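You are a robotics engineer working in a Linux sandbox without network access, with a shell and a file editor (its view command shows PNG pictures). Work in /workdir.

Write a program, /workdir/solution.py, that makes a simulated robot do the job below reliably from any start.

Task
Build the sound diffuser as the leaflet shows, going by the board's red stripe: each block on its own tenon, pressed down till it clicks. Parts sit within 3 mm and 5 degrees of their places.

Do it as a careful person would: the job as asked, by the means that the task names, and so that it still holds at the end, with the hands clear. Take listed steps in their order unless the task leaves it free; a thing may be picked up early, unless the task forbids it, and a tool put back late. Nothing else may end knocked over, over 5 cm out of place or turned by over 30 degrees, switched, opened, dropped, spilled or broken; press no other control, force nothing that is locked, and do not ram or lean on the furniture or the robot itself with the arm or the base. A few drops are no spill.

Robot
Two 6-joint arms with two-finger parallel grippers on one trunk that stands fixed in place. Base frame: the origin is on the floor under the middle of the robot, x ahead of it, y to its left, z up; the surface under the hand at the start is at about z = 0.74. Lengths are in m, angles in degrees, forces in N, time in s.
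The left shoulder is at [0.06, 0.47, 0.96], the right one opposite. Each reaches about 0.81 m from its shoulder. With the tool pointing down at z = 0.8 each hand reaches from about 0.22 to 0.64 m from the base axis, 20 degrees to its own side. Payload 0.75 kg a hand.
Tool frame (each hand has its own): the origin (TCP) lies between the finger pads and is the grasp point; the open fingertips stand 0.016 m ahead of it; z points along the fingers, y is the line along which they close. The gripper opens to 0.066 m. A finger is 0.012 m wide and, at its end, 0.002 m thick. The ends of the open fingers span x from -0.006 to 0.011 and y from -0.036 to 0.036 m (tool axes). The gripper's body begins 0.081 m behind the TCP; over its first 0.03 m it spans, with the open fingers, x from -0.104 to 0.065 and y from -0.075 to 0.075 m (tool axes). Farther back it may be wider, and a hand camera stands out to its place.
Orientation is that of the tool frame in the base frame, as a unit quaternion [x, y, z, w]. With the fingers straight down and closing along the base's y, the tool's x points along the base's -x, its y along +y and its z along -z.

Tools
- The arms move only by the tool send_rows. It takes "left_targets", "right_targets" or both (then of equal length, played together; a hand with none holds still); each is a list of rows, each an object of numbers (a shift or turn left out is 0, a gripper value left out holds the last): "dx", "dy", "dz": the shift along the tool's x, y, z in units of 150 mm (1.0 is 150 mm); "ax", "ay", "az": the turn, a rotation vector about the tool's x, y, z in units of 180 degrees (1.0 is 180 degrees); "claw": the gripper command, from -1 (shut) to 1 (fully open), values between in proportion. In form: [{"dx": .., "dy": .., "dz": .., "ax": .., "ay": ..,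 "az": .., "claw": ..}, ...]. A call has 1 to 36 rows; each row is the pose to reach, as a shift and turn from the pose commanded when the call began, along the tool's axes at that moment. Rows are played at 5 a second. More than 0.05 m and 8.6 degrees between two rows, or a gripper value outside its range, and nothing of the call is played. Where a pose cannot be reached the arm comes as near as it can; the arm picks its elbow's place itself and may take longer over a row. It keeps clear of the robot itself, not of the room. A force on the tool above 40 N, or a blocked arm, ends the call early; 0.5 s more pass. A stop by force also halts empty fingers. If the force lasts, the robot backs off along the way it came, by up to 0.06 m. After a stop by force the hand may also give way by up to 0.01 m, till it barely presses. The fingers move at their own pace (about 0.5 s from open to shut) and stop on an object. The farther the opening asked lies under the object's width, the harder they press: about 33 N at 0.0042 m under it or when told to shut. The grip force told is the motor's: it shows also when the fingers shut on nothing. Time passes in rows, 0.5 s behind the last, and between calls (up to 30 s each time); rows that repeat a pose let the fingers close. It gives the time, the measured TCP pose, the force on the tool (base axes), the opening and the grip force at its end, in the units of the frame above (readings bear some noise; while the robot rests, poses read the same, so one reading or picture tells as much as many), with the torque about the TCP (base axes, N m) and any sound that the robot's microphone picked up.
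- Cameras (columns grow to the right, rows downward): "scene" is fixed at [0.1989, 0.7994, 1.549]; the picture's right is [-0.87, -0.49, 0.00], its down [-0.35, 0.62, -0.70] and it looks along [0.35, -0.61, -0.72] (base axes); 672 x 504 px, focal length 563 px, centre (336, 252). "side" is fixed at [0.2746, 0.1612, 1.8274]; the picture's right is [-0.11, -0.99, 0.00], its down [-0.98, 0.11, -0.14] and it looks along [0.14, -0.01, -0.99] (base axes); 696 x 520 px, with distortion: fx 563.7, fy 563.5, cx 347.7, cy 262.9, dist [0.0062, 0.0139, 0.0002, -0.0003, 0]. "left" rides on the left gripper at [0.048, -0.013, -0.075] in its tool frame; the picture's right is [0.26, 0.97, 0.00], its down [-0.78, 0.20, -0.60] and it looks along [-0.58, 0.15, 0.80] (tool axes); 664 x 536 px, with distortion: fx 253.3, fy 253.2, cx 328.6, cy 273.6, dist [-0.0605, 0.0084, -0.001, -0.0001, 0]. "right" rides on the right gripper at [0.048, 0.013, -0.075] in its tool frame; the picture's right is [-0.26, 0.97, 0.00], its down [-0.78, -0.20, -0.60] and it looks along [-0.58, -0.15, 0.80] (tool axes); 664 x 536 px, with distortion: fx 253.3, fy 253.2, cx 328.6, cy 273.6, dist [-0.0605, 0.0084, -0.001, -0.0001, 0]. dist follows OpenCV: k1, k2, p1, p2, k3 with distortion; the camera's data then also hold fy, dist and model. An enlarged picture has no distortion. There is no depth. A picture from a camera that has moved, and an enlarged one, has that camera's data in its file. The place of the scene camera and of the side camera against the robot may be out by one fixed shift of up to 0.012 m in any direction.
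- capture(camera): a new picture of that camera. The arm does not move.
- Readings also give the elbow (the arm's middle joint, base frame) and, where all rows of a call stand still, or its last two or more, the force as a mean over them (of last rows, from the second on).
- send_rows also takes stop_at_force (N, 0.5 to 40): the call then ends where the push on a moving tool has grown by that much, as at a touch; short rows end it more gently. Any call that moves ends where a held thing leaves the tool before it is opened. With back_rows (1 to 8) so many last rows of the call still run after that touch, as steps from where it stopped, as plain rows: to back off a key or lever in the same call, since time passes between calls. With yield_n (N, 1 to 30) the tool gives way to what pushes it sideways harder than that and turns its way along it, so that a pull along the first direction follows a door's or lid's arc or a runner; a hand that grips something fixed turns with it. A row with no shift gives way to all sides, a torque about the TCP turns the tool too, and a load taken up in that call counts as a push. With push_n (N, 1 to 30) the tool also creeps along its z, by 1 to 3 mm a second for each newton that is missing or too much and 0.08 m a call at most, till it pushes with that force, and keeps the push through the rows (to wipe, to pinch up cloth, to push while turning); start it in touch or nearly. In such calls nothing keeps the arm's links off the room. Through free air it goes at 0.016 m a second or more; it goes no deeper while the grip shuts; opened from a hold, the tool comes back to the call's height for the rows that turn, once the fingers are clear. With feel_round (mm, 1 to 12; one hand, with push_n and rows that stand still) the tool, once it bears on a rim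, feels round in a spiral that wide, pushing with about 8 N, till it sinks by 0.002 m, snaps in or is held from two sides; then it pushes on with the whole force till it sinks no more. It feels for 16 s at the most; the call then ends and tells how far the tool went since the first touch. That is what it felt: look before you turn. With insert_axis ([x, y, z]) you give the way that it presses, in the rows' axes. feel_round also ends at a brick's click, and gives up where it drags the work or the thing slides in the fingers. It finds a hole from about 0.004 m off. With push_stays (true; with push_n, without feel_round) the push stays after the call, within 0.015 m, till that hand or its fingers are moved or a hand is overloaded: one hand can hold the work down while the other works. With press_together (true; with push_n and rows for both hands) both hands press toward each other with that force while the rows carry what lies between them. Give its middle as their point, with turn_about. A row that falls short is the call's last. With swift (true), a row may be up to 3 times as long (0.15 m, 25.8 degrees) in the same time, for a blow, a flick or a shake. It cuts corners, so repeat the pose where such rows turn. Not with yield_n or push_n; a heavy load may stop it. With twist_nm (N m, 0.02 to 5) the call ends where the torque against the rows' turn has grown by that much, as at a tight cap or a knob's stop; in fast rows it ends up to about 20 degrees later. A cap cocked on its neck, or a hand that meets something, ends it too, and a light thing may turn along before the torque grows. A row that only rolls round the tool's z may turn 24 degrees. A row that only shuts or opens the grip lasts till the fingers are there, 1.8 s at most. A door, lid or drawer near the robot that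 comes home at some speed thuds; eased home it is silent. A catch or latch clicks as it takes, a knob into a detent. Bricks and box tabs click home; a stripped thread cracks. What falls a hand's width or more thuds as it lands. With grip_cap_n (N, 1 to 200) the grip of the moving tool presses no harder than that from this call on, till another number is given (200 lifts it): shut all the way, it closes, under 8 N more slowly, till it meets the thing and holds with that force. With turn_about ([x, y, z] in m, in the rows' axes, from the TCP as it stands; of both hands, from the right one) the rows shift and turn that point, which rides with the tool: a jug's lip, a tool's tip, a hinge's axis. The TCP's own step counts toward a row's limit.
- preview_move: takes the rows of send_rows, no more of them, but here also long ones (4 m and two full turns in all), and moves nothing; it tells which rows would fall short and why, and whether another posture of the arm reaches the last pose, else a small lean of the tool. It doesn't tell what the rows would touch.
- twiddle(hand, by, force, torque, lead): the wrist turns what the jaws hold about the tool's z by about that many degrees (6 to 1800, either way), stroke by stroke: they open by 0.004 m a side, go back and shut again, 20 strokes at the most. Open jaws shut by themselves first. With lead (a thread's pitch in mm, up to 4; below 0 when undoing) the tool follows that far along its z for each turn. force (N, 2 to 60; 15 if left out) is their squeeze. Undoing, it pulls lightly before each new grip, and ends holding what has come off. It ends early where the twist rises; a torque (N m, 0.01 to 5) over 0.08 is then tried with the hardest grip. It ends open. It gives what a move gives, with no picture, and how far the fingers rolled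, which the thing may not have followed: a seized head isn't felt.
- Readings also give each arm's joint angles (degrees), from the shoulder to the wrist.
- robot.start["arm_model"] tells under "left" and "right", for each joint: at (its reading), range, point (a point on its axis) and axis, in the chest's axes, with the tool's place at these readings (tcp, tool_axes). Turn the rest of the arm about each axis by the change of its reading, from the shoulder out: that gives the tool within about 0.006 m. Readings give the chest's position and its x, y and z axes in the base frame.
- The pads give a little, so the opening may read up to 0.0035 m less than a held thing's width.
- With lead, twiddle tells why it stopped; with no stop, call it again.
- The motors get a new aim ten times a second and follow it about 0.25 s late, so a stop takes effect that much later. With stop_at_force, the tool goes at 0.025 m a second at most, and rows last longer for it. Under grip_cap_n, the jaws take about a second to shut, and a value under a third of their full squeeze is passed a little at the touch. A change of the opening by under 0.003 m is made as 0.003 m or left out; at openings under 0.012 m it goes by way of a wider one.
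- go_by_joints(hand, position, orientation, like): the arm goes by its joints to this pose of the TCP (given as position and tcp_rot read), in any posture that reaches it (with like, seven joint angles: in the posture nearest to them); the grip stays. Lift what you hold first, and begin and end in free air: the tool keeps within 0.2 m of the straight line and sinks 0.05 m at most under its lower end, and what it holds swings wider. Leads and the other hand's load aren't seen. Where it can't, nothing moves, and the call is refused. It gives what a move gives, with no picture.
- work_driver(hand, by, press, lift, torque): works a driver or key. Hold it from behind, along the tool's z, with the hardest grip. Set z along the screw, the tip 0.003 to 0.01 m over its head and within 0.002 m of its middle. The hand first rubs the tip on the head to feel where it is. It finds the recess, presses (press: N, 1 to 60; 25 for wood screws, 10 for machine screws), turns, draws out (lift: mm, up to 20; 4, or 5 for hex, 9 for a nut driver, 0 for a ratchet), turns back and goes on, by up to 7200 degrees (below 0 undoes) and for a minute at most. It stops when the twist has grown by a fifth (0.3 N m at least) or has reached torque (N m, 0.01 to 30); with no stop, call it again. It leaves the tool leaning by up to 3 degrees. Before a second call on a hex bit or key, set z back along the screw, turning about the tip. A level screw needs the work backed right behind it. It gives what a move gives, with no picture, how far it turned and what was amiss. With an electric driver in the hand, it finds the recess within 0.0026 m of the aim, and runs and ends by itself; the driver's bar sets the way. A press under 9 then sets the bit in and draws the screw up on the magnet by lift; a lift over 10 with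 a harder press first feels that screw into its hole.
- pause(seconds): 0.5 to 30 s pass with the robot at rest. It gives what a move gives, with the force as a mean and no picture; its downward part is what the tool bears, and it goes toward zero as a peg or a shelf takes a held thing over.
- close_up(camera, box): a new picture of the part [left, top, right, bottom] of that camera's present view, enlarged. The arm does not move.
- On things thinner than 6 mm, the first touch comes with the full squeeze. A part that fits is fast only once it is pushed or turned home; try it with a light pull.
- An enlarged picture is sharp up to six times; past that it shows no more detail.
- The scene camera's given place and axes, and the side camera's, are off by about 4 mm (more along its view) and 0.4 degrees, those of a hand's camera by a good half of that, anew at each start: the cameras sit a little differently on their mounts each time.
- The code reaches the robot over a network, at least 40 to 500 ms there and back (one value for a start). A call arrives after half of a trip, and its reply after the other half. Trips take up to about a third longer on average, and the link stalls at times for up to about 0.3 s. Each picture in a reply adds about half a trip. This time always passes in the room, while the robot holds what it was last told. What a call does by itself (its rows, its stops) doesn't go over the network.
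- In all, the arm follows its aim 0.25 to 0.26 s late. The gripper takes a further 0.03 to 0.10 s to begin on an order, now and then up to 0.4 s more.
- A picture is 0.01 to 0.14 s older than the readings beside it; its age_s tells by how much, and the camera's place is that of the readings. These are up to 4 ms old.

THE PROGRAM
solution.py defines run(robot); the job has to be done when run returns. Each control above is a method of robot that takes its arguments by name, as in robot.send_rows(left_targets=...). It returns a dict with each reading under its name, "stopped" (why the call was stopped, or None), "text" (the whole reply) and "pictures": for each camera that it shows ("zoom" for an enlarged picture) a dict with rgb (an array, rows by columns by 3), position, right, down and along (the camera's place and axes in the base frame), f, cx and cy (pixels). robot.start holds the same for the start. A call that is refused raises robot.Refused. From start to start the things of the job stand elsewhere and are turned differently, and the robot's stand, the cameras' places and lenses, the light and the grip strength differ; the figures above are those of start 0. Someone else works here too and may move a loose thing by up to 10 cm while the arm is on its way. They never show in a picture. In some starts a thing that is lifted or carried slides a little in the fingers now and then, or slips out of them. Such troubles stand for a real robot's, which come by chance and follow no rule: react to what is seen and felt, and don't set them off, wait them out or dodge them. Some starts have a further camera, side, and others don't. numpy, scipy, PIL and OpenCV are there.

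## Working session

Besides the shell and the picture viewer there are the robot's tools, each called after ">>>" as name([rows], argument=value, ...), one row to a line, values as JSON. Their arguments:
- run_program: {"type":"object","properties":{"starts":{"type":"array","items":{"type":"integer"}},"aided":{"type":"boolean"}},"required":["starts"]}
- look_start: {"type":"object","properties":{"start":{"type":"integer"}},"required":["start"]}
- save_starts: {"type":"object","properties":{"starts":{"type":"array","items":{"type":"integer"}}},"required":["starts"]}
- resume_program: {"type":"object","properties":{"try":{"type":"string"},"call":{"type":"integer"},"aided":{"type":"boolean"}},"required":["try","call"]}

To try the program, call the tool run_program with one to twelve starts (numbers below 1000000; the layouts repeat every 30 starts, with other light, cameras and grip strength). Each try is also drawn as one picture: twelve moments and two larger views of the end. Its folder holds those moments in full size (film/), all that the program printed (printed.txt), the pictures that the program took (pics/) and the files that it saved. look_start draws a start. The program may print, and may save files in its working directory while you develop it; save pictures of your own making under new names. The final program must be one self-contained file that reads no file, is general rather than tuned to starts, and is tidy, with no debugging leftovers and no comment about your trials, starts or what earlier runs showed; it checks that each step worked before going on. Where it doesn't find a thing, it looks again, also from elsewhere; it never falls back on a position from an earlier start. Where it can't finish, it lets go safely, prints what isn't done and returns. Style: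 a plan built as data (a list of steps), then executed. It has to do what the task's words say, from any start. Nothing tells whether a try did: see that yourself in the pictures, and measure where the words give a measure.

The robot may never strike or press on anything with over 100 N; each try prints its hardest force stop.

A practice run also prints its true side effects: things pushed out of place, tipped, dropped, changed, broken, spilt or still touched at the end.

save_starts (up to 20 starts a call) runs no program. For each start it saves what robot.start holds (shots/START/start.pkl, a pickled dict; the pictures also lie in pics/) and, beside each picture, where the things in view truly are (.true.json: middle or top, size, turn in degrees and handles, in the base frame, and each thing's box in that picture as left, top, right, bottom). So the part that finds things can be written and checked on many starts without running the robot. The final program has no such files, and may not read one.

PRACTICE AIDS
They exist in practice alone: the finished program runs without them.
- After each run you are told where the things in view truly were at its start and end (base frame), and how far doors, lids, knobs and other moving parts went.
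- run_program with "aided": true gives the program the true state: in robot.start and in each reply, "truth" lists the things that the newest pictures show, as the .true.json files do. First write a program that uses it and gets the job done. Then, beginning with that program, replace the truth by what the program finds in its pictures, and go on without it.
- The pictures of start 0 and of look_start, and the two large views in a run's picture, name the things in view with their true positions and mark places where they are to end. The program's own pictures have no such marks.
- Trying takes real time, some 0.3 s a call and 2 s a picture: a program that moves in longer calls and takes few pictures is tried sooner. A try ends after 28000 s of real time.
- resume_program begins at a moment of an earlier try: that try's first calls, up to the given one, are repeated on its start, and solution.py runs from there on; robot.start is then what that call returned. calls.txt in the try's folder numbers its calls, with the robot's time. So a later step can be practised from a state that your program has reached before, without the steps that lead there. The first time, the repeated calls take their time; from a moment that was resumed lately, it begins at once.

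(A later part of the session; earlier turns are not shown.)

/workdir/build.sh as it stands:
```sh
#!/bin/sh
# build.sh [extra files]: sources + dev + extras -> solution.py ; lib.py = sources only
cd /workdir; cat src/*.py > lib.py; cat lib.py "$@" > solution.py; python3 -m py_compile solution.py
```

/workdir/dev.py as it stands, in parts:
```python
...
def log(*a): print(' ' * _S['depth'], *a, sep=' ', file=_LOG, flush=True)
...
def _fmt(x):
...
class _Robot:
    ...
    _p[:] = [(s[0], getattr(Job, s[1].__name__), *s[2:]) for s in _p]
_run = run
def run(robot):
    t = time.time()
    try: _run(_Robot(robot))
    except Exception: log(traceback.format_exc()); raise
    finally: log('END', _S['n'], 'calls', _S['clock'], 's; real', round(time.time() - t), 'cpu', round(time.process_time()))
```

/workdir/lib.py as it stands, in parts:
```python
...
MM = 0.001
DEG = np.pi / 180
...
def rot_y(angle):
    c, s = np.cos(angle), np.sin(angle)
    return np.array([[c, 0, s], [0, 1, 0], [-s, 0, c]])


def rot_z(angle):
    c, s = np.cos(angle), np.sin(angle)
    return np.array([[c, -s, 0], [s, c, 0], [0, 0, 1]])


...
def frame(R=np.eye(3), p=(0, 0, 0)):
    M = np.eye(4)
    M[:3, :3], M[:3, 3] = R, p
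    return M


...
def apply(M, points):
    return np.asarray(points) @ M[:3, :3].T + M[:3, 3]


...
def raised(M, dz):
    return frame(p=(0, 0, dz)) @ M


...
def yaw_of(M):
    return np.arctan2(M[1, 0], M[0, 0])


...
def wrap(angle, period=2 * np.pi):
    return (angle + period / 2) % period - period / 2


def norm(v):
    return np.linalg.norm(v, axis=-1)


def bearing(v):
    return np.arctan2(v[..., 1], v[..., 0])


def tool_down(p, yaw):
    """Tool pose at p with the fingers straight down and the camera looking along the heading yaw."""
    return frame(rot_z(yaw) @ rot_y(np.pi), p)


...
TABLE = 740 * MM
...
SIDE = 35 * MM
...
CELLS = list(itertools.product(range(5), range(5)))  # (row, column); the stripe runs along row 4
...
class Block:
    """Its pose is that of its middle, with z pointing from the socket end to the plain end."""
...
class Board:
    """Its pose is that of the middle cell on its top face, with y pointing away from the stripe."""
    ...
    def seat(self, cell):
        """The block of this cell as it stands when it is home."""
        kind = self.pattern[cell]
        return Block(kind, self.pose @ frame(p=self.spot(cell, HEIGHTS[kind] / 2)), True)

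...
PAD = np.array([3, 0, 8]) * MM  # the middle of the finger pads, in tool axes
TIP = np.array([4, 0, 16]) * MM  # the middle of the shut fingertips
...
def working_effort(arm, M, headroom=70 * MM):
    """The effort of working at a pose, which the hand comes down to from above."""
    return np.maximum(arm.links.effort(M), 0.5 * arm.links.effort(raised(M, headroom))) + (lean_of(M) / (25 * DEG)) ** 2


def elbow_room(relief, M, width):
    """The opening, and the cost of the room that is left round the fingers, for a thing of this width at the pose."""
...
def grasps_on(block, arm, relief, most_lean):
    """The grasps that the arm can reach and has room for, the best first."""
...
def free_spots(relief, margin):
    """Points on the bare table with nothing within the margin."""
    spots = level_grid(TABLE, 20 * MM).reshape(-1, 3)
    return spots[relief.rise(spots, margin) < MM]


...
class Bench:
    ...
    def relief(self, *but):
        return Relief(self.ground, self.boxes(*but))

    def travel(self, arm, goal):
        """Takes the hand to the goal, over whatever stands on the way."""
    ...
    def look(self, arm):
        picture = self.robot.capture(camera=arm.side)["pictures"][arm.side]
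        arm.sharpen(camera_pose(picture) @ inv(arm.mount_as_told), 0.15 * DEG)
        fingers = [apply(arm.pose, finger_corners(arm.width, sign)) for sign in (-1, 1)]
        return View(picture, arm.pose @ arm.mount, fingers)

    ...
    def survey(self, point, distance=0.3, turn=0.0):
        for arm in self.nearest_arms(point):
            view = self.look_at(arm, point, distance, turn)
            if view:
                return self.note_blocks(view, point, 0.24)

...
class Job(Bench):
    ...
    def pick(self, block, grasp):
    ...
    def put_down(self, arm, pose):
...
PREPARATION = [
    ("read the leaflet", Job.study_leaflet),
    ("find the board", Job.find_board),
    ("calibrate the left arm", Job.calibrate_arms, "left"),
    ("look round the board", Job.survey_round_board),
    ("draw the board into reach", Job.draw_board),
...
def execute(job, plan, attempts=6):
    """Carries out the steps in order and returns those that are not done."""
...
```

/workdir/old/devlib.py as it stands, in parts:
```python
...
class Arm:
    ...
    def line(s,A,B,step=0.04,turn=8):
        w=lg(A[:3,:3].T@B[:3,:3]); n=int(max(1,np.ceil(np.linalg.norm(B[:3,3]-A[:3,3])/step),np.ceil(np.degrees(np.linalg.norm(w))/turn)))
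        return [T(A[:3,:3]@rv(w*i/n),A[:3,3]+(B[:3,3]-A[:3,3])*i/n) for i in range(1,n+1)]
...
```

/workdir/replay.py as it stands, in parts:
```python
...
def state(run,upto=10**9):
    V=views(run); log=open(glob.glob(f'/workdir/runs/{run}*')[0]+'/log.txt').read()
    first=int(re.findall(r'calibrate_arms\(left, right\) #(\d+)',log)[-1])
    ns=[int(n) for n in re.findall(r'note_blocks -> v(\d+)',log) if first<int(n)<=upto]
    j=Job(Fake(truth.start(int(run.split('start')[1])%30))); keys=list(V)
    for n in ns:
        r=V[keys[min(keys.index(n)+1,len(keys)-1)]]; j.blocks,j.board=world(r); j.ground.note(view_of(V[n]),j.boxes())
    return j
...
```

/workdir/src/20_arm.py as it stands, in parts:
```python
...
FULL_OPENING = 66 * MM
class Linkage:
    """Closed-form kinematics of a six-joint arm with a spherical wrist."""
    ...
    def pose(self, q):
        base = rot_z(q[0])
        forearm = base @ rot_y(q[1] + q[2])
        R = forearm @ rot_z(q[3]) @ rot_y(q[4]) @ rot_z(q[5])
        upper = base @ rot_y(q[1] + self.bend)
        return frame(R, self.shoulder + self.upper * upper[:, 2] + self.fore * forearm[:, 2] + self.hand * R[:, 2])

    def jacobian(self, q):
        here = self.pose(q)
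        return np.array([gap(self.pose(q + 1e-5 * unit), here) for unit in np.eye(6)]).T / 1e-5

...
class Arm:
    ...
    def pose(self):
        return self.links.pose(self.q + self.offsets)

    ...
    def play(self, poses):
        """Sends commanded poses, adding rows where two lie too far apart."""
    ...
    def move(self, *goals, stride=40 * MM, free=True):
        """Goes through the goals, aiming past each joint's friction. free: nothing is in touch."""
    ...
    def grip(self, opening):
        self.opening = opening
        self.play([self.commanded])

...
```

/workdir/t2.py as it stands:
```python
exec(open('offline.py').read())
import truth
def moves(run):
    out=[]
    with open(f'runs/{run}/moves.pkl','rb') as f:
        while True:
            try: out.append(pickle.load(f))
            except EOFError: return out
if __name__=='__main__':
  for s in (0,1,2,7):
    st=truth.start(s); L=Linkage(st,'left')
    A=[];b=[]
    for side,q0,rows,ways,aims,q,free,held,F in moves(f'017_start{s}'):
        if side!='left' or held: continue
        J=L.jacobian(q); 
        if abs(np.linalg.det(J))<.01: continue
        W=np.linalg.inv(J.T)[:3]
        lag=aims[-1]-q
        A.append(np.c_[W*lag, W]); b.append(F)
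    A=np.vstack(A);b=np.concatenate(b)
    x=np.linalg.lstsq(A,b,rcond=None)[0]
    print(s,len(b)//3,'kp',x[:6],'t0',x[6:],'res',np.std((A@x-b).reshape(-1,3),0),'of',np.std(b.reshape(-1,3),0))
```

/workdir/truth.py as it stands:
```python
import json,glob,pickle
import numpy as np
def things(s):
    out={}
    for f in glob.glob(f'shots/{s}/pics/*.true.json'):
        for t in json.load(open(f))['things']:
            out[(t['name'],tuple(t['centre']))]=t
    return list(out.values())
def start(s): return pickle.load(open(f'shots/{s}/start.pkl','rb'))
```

View /workdir/view/m.png

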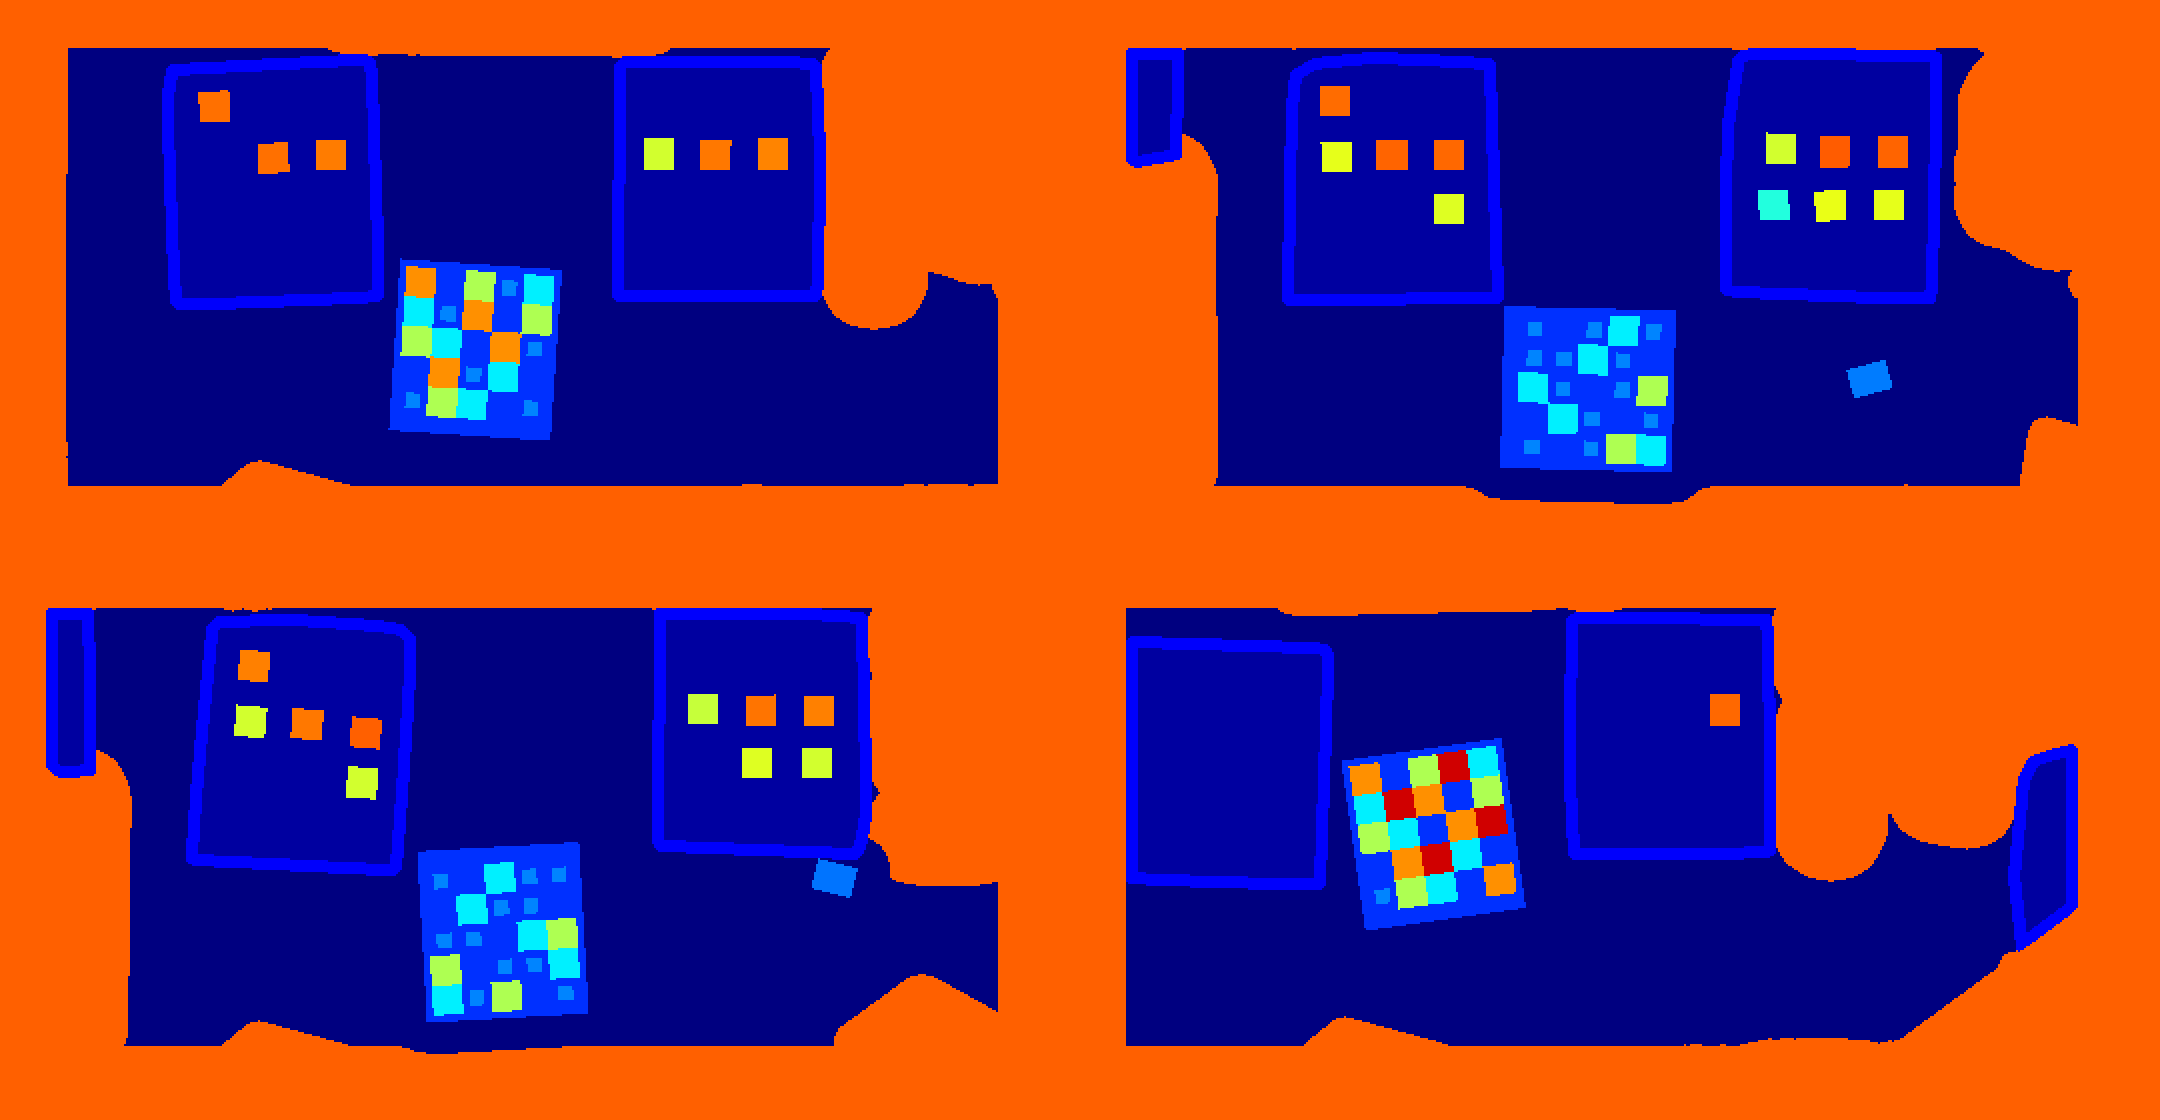

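```bash
cd /workdir
head -5 runs/017_start7/calls.txt; sed -n 321,323p runs/017_start7/calls.txt
python3 - <<'E'
s=open('dev.py').read()
s=s.replace('''_run = run
''','''import zlib
def _save(job):
    keep = job.robot, job.ground.grid
    job.robot = job.ground.grid = None
    for a in job.arms.values(): a.robot = None
    open(f"ck_{_S['n']}.z", 'wb').write(zlib.compress(pickle.dumps(_plain(job)), 1))
    job.robot, job.ground.grid = keep
    for a in job.arms.values(): a.robot = job.robot
def _plain(x):
    return dict(arms={s: {k: (vars(v) if k in ('links', 'slack') else v and vars(v) if k == 'held' else v) for k, v in vars(a).items()} for s, a in x.arms.items()},
        calibrated=[a.side for a in x.calibrated], parked=[a.side for a in x.parked], votes=x.ground.votes.astype(np.float16), heights=x.ground.heights,
        board=vars(x.board), blocks=[vars(b) for b in x.blocks], rest={k: v for k, v in vars(x).items() if k not in ('arms', 'calibrated', 'parked', 'ground', 'board', 'blocks', 'robot')})
def _load(path, robot):
    d = pickle.loads(zlib.decompress(open(path, 'rb').read())); real = robot and robot.start
    class R: start = pickle.load(open('/workdir/shots/0/start.pkl', 'rb'))
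    job = Job(R); job.robot = robot
    for s, a in job.arms.items():
        for k, v in d['arms'][s].items():
            if k in ('links', 'slack'): vars(getattr(a, k)).update(v)
            else: setattr(a, k, v and Block(**v) if k == 'held' else v)
        a.robot = robot
    job.calibrated, job.parked = ([job.arms[s] for s in d[k]] for k in ('calibrated', 'parked'))
    job.ground.votes, job.ground.heights = d['votes'].astype(np.float32), d['heights']
    job.board, job.blocks = Board(**d['board']), [Block(**b) for b in d['blocks']]; vars(job).update(d['rest'])
    _S['n'] = int(path.split('_')[-1][:-2]); return job
_fb = Job.fit_block
def _fit_block(self, cell):
    if not any(a.held for a in self.arms.values()): _save(self)
    return _fb(self, cell)
Job.fit_block = _fit_block
_run = run
''').replace("try: _run(_Robot(robot))","try: globals().get('experiment', _run)(_Robot(robot))")
open('dev.py','w').write(s)
E
cat > exp.py <<'E'

STIFF = np.array([100, 265, 227, 100, 100, 30.0])
def bear_down(arm, force):
    torque = -force * arm.links.jacobian(arm.q)[2]
    aim = arm.slack.aim(arm.q + torque / STIFF, np.sign(torque) * (abs(torque) > 0.5))
    arm.play([arm.links.pose(aim)] * 2)
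    log('bear', force, 'F', arm.force, 'lag', (aim - arm.q) / DEG, _fmt(arm.pose))
def press_home(self, cell):
    arm, block = self.arms["left"], self.board.seat(cell)
    top = apply(block.pose, (0, 0, block.height / 2 + MM))
    touch = tool_down(top, bearing(-arm.pose[:3, 0])) @ frame(p=-TIP)
    arm.move(raised(touch, 12 * MM)); arm.grip(0)
    before = arm.clicks
    arm.move(raised(touch, -3 * MM), stride=6 * MM, free=False)
    for force in (4, 8, 12, 16, 20, 24):
        bear_down(arm, force)
        if arm.clicks > before or arm.force[2] > 31: break
    arm.move(raised(touch, 30 * MM), stride=20 * MM, free=False)
    arm.grip(FULL_OPENING)
Job.press_home = press_home
def tru(job, at):
    job.look(job.arms['left']); tr = _S['truth']; tr = tr['things'] if isinstance(tr, dict) else tr
    t = min(tr, key=lambda t: norm(np.array(t['centre']) - at)); return t['name'], t['centre'], t['yaw'], t['tilt']
def experiment(robot):
    job = Job(robot); execute(job, PREPARATION); _save(job); arm = job.arms['left']
    block = min((b for b in job.blocks if b.kind == 'orange'), key=lambda b: norm(b.at - (0.5, 0.45, 0.78)))
    spots = free_spots(job.relief(), 70 * MM); spot = spots[np.argmin(norm(spots - (0.36, 0.56, TABLE)))]
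    grasp = grasps_on(block, arm, job.relief(block), 20 * DEG)[0]
    job.pick(block, grasp); job.put_down(arm, frame(arm.pose[:3, :3] @ arm.held.pose[:3, :3], spot + (0, 0, .036)))
    block = job.blocks[-1]
    for lean, skew in ((45, 10), (45, -20), (45, 30), (45, -44), (0, 20), (30, -20), (55, 20)):
        job.survey(block.at, 0.2)
        block = min(job.blocks, key=lambda b: norm(b.at - spot))
        yaw = wrap(yaw_of(block.pose) + skew * DEG, np.pi / 2)
        for flip in (0, np.pi):
            R = rot_z(yaw) @ rot_y(np.pi - lean * DEG) @ rot_z(flip)
            M = frame(R, block.at + (0, 0, .036 - .009) - R @ PAD)
            if working_effort(arm, M) < np.inf and elbow_room(job.relief(block), M, SIDE)[0]: break
        else: log('SKIP', lean, skew); continue
        job.travel(arm, raised(M, .05)); t0 = tru(job, block.at)
        arm.move(raised(M, .02)); arm.move(M, stride=8 * MM); arm.grip(0); w = arm.width; t1 = tru(job, block.at)
        arm.move(raised(M, .04), stride=15 * MM, free=False); t2 = tru(job, block.at); w2 = arm.width
        arm.move(raised(M, -.002), stride=8 * MM, free=False); arm.grip(FULL_OPENING); arm.move(raised(M, .05))
        print('SKEW', lean, skew, 'flip', flip > 0, 'hand yaw %.0f' % (yaw / DEG), 'w', w, w2, t0[1:], t1[1:], t2[1:], tru(job, block.at)[1:])
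    job.survey(block.at, 0.2)
    cells = [c for c in CELLS if job.pattern.get(c) == 'orange'][:2] + [c for c in CELLS if job.pattern.get(c) == 'black'][:3]
    execute(job, [(str(c), Job.fit_block, c) for c in cells], 3)
E
./build.sh dev.py exp.py
```

```text
1 0.1 s capture
2 0.2 s capture
3 3.6 s send_rows
4 4.9 s send_rows
5 5.0 s capture
321 439.4 s send_rows
322 440.3 s send_rows
323 441.3 s send_rows
```

>>> run_program(starts=[2,7], aided=true)

```text
start 2: the program ran to its end; ended at 426 s after 342 calls; force stops 2, the hardest at 40 N; side effects: none; picture: runs/018_start2/film.png
truly, at the start (base frame, m): diffuser board middle [0.568, 0.128, 0.756], turned 92.0 degrees; low block middle [0.456, 0.494, 0.756], turned -94.0 degrees; low block middle [0.47, -0.073, 0.756], turned -90.0 degrees; low block middle [0.451, 0.42, 0.756], turned -94.0 degrees; low block middle [0.342, -0.135, 0.752], turned -29.0 degrees; low block middle [0.445, 0.349, 0.756], turned -94.0 degrees; short block middle [0.397, -0.24, 0.757], turned 71.0 degrees; short block middle [0.523, 0.488, 0.768], turned -94.0 degrees; short block middle [0.537, -0.075, 0.768], turned -90.0 degrees; short block middle [0.518, 0.417, 0.768], turned -94.0 degrees; medium block middle [0.537, -0.144, 0.78], turned -90.0 degrees; medium block middle [0.512, 0.345, 0.78], turned -94.0 degrees; medium block middle [0.537, -0.217, 0.78], turned -90.0 degrees; medium block middle [0.59, 0.482, 0.78], turned -94.0 degrees; medium block middle [0.604, -0.075, 0.78], turned -90.0 degrees; tall block middle [0.585, 0.412, 0.792], turned -94.0 degrees
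truly, at the end (base frame, m): diffuser board middle [0.329, 0.165, 0.756], turned 94.0 degrees; low block middle [0.457, 0.494, 0.756], turned -94.0 degrees; low block middle [0.47, -0.073, 0.756], turned -90.0 degrees; low block middle [0.451, 0.42, 0.756], turned -94.0 degrees; low block middle [0.342, -0.135, 0.752], turned -29.0 degrees; low block middle [0.445, 0.349, 0.756], turned -94.0 degrees; short block middle [0.397, -0.24, 0.757], turned 71.0 degrees; short block middle [0.523, 0.488, 0.768], turned -94.0 degrees; short block middle [0.537, -0.075, 0.768], turned -90.0 degrees; short block middle [0.518, 0.417, 0.768], turned -94.0 degrees; medium block middle [0.537, -0.144, 0.78], turned -90.0 degrees; medium block middle [0.254, 0.086, 0.798], turned -176.0 degrees; medium block middle [0.537, -0.217, 0.78], turned -90.0 degrees; medium block middle [0.286, 0.162, 0.798], turned -176.0 degrees; medium block middle [0.604, -0.075, 0.78], turned -90.0 degrees; tall block middle [0.247, 0.196, 0.81], turned 94.0 degrees
calibrate the left arm: stopped in row 11 (left hand): the force on the tool passed its limit at 40 N (the readings are from after the stop); the commanded pose is now the measured one
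calibrate the left arm: stopped in row 12 (left hand): the force on the tool passed its limit at 40 N (the readings are from after the stop); the commanded pose is now the measured one
SKEW 0 20 flip False hand yaw 15 w 0.0341 0.0341 ([0.325, 0.548, 0.776], -95.0, 0) ([0.326, 0.549, 0.776], -77.0, 1) ([0.323, 0.551, 0.816], -77.0, 1) ([0.326, 0.55, 0.776], -77.0, 0)
SKEW 30 -20 flip False hand yaw -8 w 0.0344 0.0344 ([0.326, 0.55, 0.776], -77.0, 0) ([0.327, 0.551, 0.776], -96.0, 1) ([0.327, 0.554, 0.816], -96.0, 2) ([0.329, 0.553, 0.776], -96.0, 0)

start 7: the program ran to its end; ended at 578 s after 480 calls; force stops 0; side effects: none; picture: runs/018_start7/film.png
truly, at the start (base frame, m): diffuser board middle [0.561, 0.319, 0.756], turned -84.0 degrees; low block middle [0.447, 0.687, 0.756], turned -93.0 degrees; low block middle [0.47, 0.127, 0.756], turned -90.0 degrees; low block middle [0.443, 0.612, 0.756], turned -93.0 degrees; low block middle [0.388, 0.028, 0.752], turned 143.0 degrees; low block middle [0.44, 0.541, 0.756], turned -93.0 degrees; short block middle [0.329, 0.043, 0.757], turned -93.0 degrees; short block middle [0.514, 0.682, 0.768], turned -93.0 degrees; short block middle [0.537, 0.125, 0.768], turned -90.0 degrees; short block middle [0.51, 0.611, 0.768], turned -93.0 degrees; medium block middle [0.537, 0.056, 0.78], turned -90.0 degrees; medium block middle [0.507, 0.539, 0.78], turned -93.0 degrees; medium block middle [0.537, -0.017, 0.78], turned -90.0 degrees; medium block middle [0.581, 0.679, 0.78], turned -93.0 degrees; medium block middle [0.604, 0.125, 0.78], turned -90.0 degrees; tall block middle [0.577, 0.608, 0.792], turned -93.0 degrees
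truly, at the end (base frame, m): diffuser board middle [0.456, 0.349, 0.756], turned -84.0 degrees; low block middle [0.447, 0.687, 0.756], turned -93.0 degrees; low block middle [0.47, 0.127, 0.756], turned -90.0 degrees; low block middle [0.443, 0.612, 0.756], turned -93.0 degrees; low block middle [0.388, 0.028, 0.752], turned 143.0 degrees; low block middle [0.44, 0.541, 0.756], turned -93.0 degrees; short block middle [0.329, 0.043, 0.757], turned -93.0 degrees; short block middle [0.514, 0.682, 0.768], turned -93.0 degrees; short block middle [0.537, 0.125, 0.768], turned -90.0 degrees; short block middle [0.51, 0.611, 0.768], turned -93.0 degrees; medium block middle [0.537, 0.056, 0.78], turned -90.0 degrees; medium block middle [0.527, 0.431, 0.798], turned -84.0 degrees; medium block middle [0.537, -0.017, 0.78], turned -90.0 degrees; medium block middle [0.499, 0.353, 0.798], turned -83.0 degrees; medium block middle [0.604, 0.125, 0.78], turned -90.0 degrees; tall block middle [0.495, 0.39, 0.81], turned -83.0 degrees
calibrate both arms: the right camera's views of the board do not agree
SKEW 0 20 flip False hand yaw 17 w 0.034 0.034 ([0.313, 0.546, 0.776], -93.0, 0) ([0.311, 0.544, 0.776], -74.0, 0) ([0.309, 0.545, 0.818], -74.0, 0) ([0.309, 0.545, 0.776], -74.0, 0)
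(1, 1): the block cannot be lined up with its tenon
(1, 1): the block does not go onto its tenon
```

```bash
cd /workdir && head -32 runs/018_start2/log.txt | cut -c1-200; grep -h "bear\|HEARD" runs/018_start*/log.txt | cut -c1-160; sed -n 52,70p runs/018_start7/log.txt | cut -c1-200
```

```text
 study_leaflet() #0 t0
 find_board() #1 t0
 calibrate_arms(left) #2 t0
  move r [[300.0, -470.2, 1000.1] y180.0 t180.0] off[-1.5, -1.0, 1.6, 0.6, -0.7, -0.1] F[11.0, 2.0, 4.0] w66.0 #3
  move l [[535.4, 173.0, 956.4] y146.7 t170.0] off[-1.5, -0.7, -0.6, -0.1, 0.5, -0.2] F[-21.0, 13.0, -4.0] w66.0 #4
   calibrate -> ([[573.3, 122.4, 762.0] y93.1 t0.0], 0.07625) [ 0.01  0.11 -0.09 -0.68 -2.44 -0.08] 
  move l [[552.1, 138.4, 920.7] y-139.0 t175.0] off[0.5, -0.4, -1.0, -0.3, -0.0, 0.1] F[-30.0, 20.0, -6.0] w66.0 #6
   calibrate -> ([[570.2, 121.6, 762.0] y92.1 t0.0], 0.4887) [ 0.01 -0.14  0.2  -1.07 -2.27  1.05] 
  STOPPED stopped in row 11 (left hand): the force on the tool passed its limit at 40 N (the readings are from after the stop); the commanded pose is now the measured one #8
  move l [[559.7, 134.9, 922.3] y70.5 t170.0] off[-4.7, 0.9, -9.1, -8.8, 9.8, 85.5] F[-7.0, 4.0, -2.0] w66.0 #8
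  !! calibrate_arms stopped in row 11 (left hand): the force on the tool passed its limit at 40 N (the readings are from after the stop); the commanded pose is now the measured one
 recover() #8 t12
  move l [[555.0, 135.8, 943.2] y157.2 t173.5] off[1.9, 1.6, 3.1, 0.3, -0.7, 0.4] F[-25.0, 17.0, -6.0] w66.0 #9
 calibrate_arms(left) #9 t13
  move l [[540.5, 157.4, 957.0] y145.7 t170.0] off[-1.5, 2.1, -6.7, 0.7, 0.3, 0.4] F[10.0, -7.0, -2.0] w66.0 #10
   calibrate -> ([[572.6, 122.3, 762.0] y93.1 t0.0], 0.06339) [-0.01  0.09 -0.11 -0.7  -2.29 -0.09] 
  move l [[551.4, 138.3, 920.7] y-139.1 t175.0] off[1.2, 0.1, 6.3, -0.1, -0.5, 0.1] F[1.0, -1.0, 4.0] w66.0 #12
   calibrate -> ([[570.6, 121.8, 762.0] y92.5 t0.0], 0.4662) [ 0.01 -0.02  0.01 -1.   -2.18  0.63] 
  STOPPED stopped in row 12 (left hand): the force on the tool passed its limit at 40 N (the readings are from after the stop); the commanded pose is now the measured one #14
  move l [[560.2, 134.8, 922.2] y70.5 t170.0] off[-3.9, 0.7, 2.4, -9.2, 8.5, 79.9] F[-7.0, 4.0, -3.0] w66.0 #14
  !! calibrate_arms stopped in row 12 (left hand): the force on the tool passed its limit at 40 N (the readings are from after the stop); the commanded pose is now the measured one
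 recover() #14 t21
  move l [[556.2, 135.5, 954.6] y151.6 t172.3] off[-2.7, 2.4, -10.1, 0.4, 0.5, 0.0] F[-19.0, 12.0, -9.0] w66.0 #15
 calibrate_arms(left) #15 t22
  move l [[541.2, 157.5, 956.9] y145.7 t170.0] off[-0.9, 0.4, 1.3, -0.6, -0.6, -0.0] F[26.0, -18.0, 5.0] w66.0 #16
   calibrate -> ([[573.0, 123.2, 762.0] y93.1 t0.0], 0.06305) [-0.01  0.06 -0.12 -0.56 -2.26 -0.07] 
  move l [[551.8, 139.2, 920.7] y-139.0 t175.0] off[-1.5, 2.2, 3.3, -0.0, -0.4, -0.1] F[-28.0, 19.0, -5.0] w66.0 #18
   calibrate -> ([[571.3, 121.8, 762.0] y92.3 t0.0], 0.3307) [ 0.01  0.   -0.05 -0.93 -2.22  0.8 ] 
  move l [[561.1, 135.1, 922.1] y70.5 t170.0] off[0.3, -0.5, -2.2, 0.1, 0.0, -0.1] F[32.0, -22.0, 3.0] w66.0 #20
   calibrate -> ([[569.8, 121.5, 762.0] y91.3 t0.0], 0.4235) [ 0.   -0.09  0.04 -1.05 -2.21  1.75] 
  move l [[539.6, 157.4, 878.5] y145.7 t155.0] off[5.2, -3.5, 3.3, -0.3, 0.2, 0.4] F[18.0, -12.0, -3.0] w66.0 #22
  move l [[539.6, 157.4, 875.0] y145.7 t155.0] off[1.6, -0.8, -0.6, 0.2, -0.0, -0.4] F[21.0, -12.0, -2.0] w66.0 #23
  bear 4 F [ 0.3 -0.2 11.3] lag [ 0.31  1.26  0.08 -1.12  0.76  1.11] [[262.0, 76.7, 852.5] y93.4 t179.5]
  bear 8 F [ 4.9 -9.1 16.5] lag [ 0.3   1.66  0.28 -1.11  0.79  1.03] [[262.0, 77.0, 852.3] y93.4 t179.5]
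  HEARD snap #180
  bear 12 F [ 1.2 -6.2 18.8] lag [ 0.35  2.04  0.38 -1.09  0.85  1.09] [[261.2, 77.8, 851.3] y93.3 t179.6]
  bear 4 F [ 3.3 -3.3 12.1] lag [ 0.16  1.57 -0.15 -0.78  0.87  0.75] [[295.0, 153.5, 851.6] y93.5 t179.5]
  bear 8 F [ 3.9 -4.4 18.6] lag [ 0.17  1.93  0.07 -1.05  0.92  0.94] [[295.7, 154.0, 851.6] y93.4 t179.3]
  HEARD snap #209
  bear 12 F [ 2.7 -7.2 20. ] lag [ 0.22  2.18  0.24 -0.72  0.77  0.82] [[294.5, 154.7, 850.6] y93.5 t179.4]
  bear 4 F [ 1.7 -2.7 16.3] lag [ 0.47  1.57 -0.21 -0.97  1.09  1.11] [[252.1, 189.7, 875.4] y4.4 t179.2]
  bear 8 F [ 0.8 -2.9 17. ] lag [ 0.46  1.89 -0.02 -0.78  1.26  1.01] [[251.8, 189.2, 875.2] y4.4 t179.0]
  HEARD snap #254
  bear 12 F [-0.9  0.3 23.2] lag [ 0.42  2.22  0.08 -0.98  0.9   1.03] [[250.9, 191.0, 874.7] y4.3 t179.3]
  bear 4 F [ 3.  -7.2 14.1] lag [ 0.34  1.48 -0.1  -0.92  0.85  0.94] [[297.1, 116.8, 876.0] y94.0 t179.4]
  bear 8 F [ 5.2 -8.2 16. ] lag [ 0.35  1.86  0.14 -1.05  0.82  0.92] [[297.3, 117.1, 875.8] y93.9 t179.4]
  HEARD snap #306
  bear 12 F [  5.8 -10.4  20.5] lag [ 0.33  2.2   0.24 -0.6   1.03  0.8 ] [[296.3, 117.0, 874.9] y93.9 t179.3]
  bear 4 F [ 7.7 -8.5 15. ] lag [ 0.26  1.64  0.14 -0.18  0.95  0.81] [[329.0, 232.9, 874.7] y-176.7 t179.1]
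  HEARD snap #340
  bear 8 F [10.5 -5.2 19.9] lag [ 0.12  2.06  0.1  -0.64  0.93  0.86] [[328.5, 235.0, 874.0] y-176.7 t179.3]
  bear 4 F [10.1 -1.2 11.8] lag [-0.14  0.82  0.87  0.46 -0.15 -0.23] [[530.5, 438.8, 849.3] y-173.0 t179.7]
  bear 8 F [10.3 -0.3 15.3] lag [-0.15  1.2   1.19  0.31 -0.26 -0.25] [[530.3, 439.0, 849.1] y-173.0 t179.7]
  HEARD snap #210
  bear 12 F [11.7  0.1 16.9] lag [-0.14  1.55  1.45  0.26 -0.12 -0.16] [[530.4, 439.2, 848.3] y-172.9 t179.7]
  bear 4 F [ 2.4 -0.6 11.5] lag [ 0.01  1.07  0.66  0.12 -0.01 -0.03] [[503.0, 362.6, 849.5] y-172.4 t179.8]
  bear 8 F [12.4 -4.1 16.2] lag [ 0.02  1.47  0.89  0.15  0.01 -0.21] [[502.7, 362.7, 849.3] y-172.3 t179.7]
  HEARD snap #237
  bear 12 F [11.3 -3.3 19.5] lag [ 0.05  1.82  1.1   0.04  0.16 -0.21] [[502.5, 363.0, 848.4] y-172.2 t179.7]
  bear 4 F [-2.3  0.4  8.4] lag [-0.01  0.91  0.84  0.02 -0.42  0.04] [[543.4, 331.1, 873.2] y-173.3 t179.9]
  bear 8 F [ 1.4 -0.3 12.6] lag [-0.02  1.3   1.21 -0.01 -0.51  0.03] [[542.4, 331.8, 872.9] y-173.3 t179.6]
  HEARD snap #269
  bear 12 F [14.5 -3.9 17.5] lag [-0.06  1.76  1.38  0.19  0.04 -0.07] [[542.7, 331.8, 872.3] y-173.3 t179.8]
  bear 4 F [2.1 0.1 9.3] lag [-0.06  0.82  1.12  0.04 -0.5  -0.14] [[497.7, 398.8, 873.7] y-173.2 t179.8]
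  bear 8 F [14.  -3.2 16.4] lag [-0.19  1.2   1.31  0.31 -0.29 -0.29] [[497.2, 398.9, 873.4] y-173.2 t179.8]
  HEARD snap #436
  bear 12 F [13.8 -1.4 16.9] lag [-0.17  1.52  1.52  0.17 -0.11 -0.3 ] [[496.9, 399.3, 872.4] y-173.2 t179.7]
  bear 4 F [-2.5  1.8  9.5] lag [-0.09  0.93  0.97 -0.06 -0.3  -0.02] [[475.1, 285.3, 873.4] y-172.9 t179.8]
  bear 8 F [ 3.  -1.4 14.2] lag [-0.08  1.35  1.15 -0.1  -0.1  -0.08] [[474.7, 285.5, 873.1] y-172.9 t179.7]
  HEARD snap #478
  bear 12 F [ 4.7 -1.6 16.5] lag [-0.09  1.71  1.37 -0.14  0.07 -0.08] [[474.6, 285.8, 872.3] y-173.0 t179.6]
   calibrate -> ([[463.8, 349.5, 762.0] y-84.0 t0.0], 0.01374) [-0.    0.03  0.02  0.12 -0.37  0.04] 
  move l [[452.1, 354.0, 922.2] y-121.6 t180.0] off[-0.7, -1.0, -0.5, 0.1, 0.2, -0.2] F[-16.0, 6.0, -3.0] w65.8 #41
   calibrate -> ([[459.7, 348.6, 762.0] y-84.2 t0.0], 0.5469) [-0.   -0.14  0.16  0.05  0.19  0.18] 
  move l [[473.9, 350.1, 922.1] y88.1 t180.0] off[-0.4, -1.3, 0.4, 0.2, 0.1, 0.0] F[-15.0, 4.0, -3.0] w65.8 #43
   calibrate -> ([[459.3, 350.0, 762.0] y-84.9 t0.0], 0.8541) [-0.01  0.19 -0.09  0.2   0.49  0.81] 
  move l [[419.6, 375.1, 878.5] y163.3 t155.0] off[1.0, -0.7, 0.9, -0.3, -0.2, -0.2] F[14.0, -5.0, -2.0] w65.8 #45
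  move l [[419.6, 375.1, 873.2] y163.3 t155.0] off[0.3, -0.3, 1.3, -0.0, -0.6, 0.3] F[4.0, 1.0, 7.0] w65.8 #46
   calibrate -> ([[459.7, 350.9, 762.0] y-84.3 t0.0], 0.9999) [-0.    0.12  0.1   0.35  0.23  0.14] 
  move l [[300.1, 469.8, 999.8] y180.0 t180.0] off[-2.8, 1.0, 0.2, -0.1, -0.2, 0.1] F[1.0, -1.0, -9.0] w65.8 #48
  move r [[397.4, 192.6, 877.0] y-116.0 t125.0] off[-7.6, 2.7, -10.9, -0.8, -0.1, 0.4] F[-15.0, -29.0, 3.0] w66.0 #49
  move r [[397.4, 192.6, 867.1] y-116.0 t125.0] off[-0.4, -0.2, -1.9, -0.1, 0.1, 0.1] F[8.0, 17.0, -1.0] w66.0 #50
  move r [[397.4, 191.9, 877.0] y-115.9 t125.2] off[-0.4, 0.2, -8.3, -0.9, 0.4, 0.0] F[-6.0, -9.0, -5.0] w66.0 #52
  move r [[387.8, 199.5, 904.0] y3.9 t125.0] off[0.4, -0.3, -8.9, -0.8, 0.5, -0.2] F[-7.0, -18.0, -5.0] w66.0 #53
  move r [[363.5, 199.4, 890.6] y124.2 t125.0] off[1.2, 0.4, -2.0, -0.0, 0.1, -0.2] F[0.0, 2.0, -2.0] w66.0 #56
  move r [[394.3, 159.1, 954.0] y-19.5 t130.0] off[-0.1, -0.2, -5.5, -0.3, 0.2, 0.1] F[4.0, 10.0, -6.0] w66.0 #58
  move r [[344.6, 182.3, 952.4] y146.9 t135.0] off[-0.6, 0.0, 15.8, 1.2, -0.2, 0.2] F[-3.0, -10.0, 1.0] w66.0 #60
   calibrate -> ([[461.2, 353.9, 762.0] y-83.6 t0.0], 0.9122) [ 0.89  0.13 -0.2   0.51 -3.27  0.71] 
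  !! calibrate_arms the right camera's views of the board do not agree
 recover() #61 t103
```

```bash
cd /workdir && cat > t5.py <<'E'
exec(open('t2.py').read().split("if __name__")[0])
import os
L=Linkage(truth.start(0),'left'); print('bend',L.bend/DEG,L.low/DEG,L.high/DEG,L.upper,L.fore,L.hand)
R=[]
for d in sorted(glob.glob('runs/01[5-9]*')):
    if not os.path.exists(d+'/moves.pkl'): continue
    X=np.array([((q[2]-L.bend)/DEG,norm(F),q[4]/DEG) for side,q0,rows,ways,aims,q,free,held,F in moves(d[5:]) if free])
    print(d,[ (lo,int(X[(X[:,0]>=lo)&(X[:,0]<lo+10),1].max(initial=0))) for lo in range(10,100,10)], 'low wrist',[(lo,int(X[(X[:,2]>=lo)&(X[:,2]<lo+10),1].max(initial=0))) for lo in (10,20,30)])
E
python3 t5.py; grep -rn "go_by_joints" old/*.py | head -5; grep -rn -A6 "go_by_joints\|preview" runs/00[1-6]*/printed.txt runs/00[1-6]*/log.txt 2>/dev/null | cut -c1-400 | head -30
```

```text
bend 11.220026878602772 [-172.   -101.     21.22 -100.     12.   -172.  ] [172.  67. 175. 100. 123. 172.] 0.3058905359765156 0.3000337314369836 0.19981526468215582
runs/017_start0 [(10, 29), (20, 31), (30, 29), (40, 25), (50, 23), (60, 22), (70, 18), (80, 17), (90, 16)] low wrist [(10, 0), (20, 13), (30, 16)]
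runs/017_start1 [(10, 30), (20, 28), (30, 28), (40, 26), (50, 20), (60, 7), (70, 17), (80, 16), (90, 15)] low wrist [(10, 0), (20, 13), (30, 16)]
runs/017_start2 [(10, 17), (20, 33), (30, 30), (40, 29), (50, 25), (60, 21), (70, 19), (80, 20), (90, 17)] low wrist [(10, 0), (20, 15), (30, 18)]
runs/017_start7 [(10, 34), (20, 34), (30, 32), (40, 29), (50, 24), (60, 21), (70, 21), (80, 21), (90, 18)] low wrist [(10, 0), (20, 32), (30, 18)]
runs/018_start2 [(10, 36), (20, 38), (30, 32), (40, 32), (50, 25), (60, 24), (70, 19), (80, 19), (90, 19)] low wrist [(10, 0), (20, 15), (30, 8)]
runs/018_start7 [(10, 34), (20, 35), (30, 32), (40, 28), (50, 25), (60, 18), (70, 20), (80, 20), (90, 18)] low wrist [(10, 0), (20, 32), (30, 12)]
old/devlib.py:91:        G=s.toread(G); r=s.robot.go_by_joints(hand=s.side,position=[float(x) for x in G[:3,3]],orientation=[float(x) for x in Rot.from_matrix(G[:3,:3]).as_quat()],like=[float(x) for x in s.q]); s.take(r); s.cmd=s.read.copy(); s.show('sync')
```

```bash
cd /workdir && cat > t6.py <<'E'
exec(open('t2.py').read().split("if __name__")[0])
L=Linkage(truth.start(0),'left')
runs=['017_start0','017_start1','017_start2','017_start7']
W,H=330,250; im=np.full((H*4,W*4,3),255,np.uint8)
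for a,run in enumerate(runs):
    for b,j in enumerate((0,1,2,4)):
        x0,y0=b*W,a*H; cv2.rectangle(im,(x0,y0),(x0+W,y0+H),(0,0,0))
        for d in (-2,-1,0,1,2): cv2.line(im,(x0,y0+H//2-d*50),(x0+W,y0+H//2-d*50),(200,200,200))
        for side,q0,rows,ways,aims,q,free,held,F in moves(run):
            if side!='left' or abs(ways[-1][j])<1 or abs(q[j]-q0[j])<.5*DEG: continue
            if not free and abs(F[2])>12: continue
            M=L.pose(q); e=np.array([np.cos(q[0]),np.sin(q[0]),0]); wrist=M[:3,3]-L.hand*M[:3,2]; com=wrist+.08*M[:3,2]
            re=L.upper*np.sin(q[1]+L.bend); rc=(com-L.shoulder)@e
            x={0:rc,1:rc,2:(rc-re)*1.5,4:(com-wrist)@e*4+.2}[j]
            cv2.circle(im,(x0+int(x*480),y0+H//2-int((q[j]-aims[-1][j])/DEG*50)),2,((255,0,0) if ways[-1][j]>0 else (0,0,255)) if not held else ((255,200,0) if ways[-1][j]>0 else (0,160,255)),-1)
        cv2.putText(im,f'{run} j{j}',(x0+5,y0+15),0,.5,(0,0,0))
cv2.imwrite('view/m.png',im)
E
python3 t6.py
```

```text
(no output)
```

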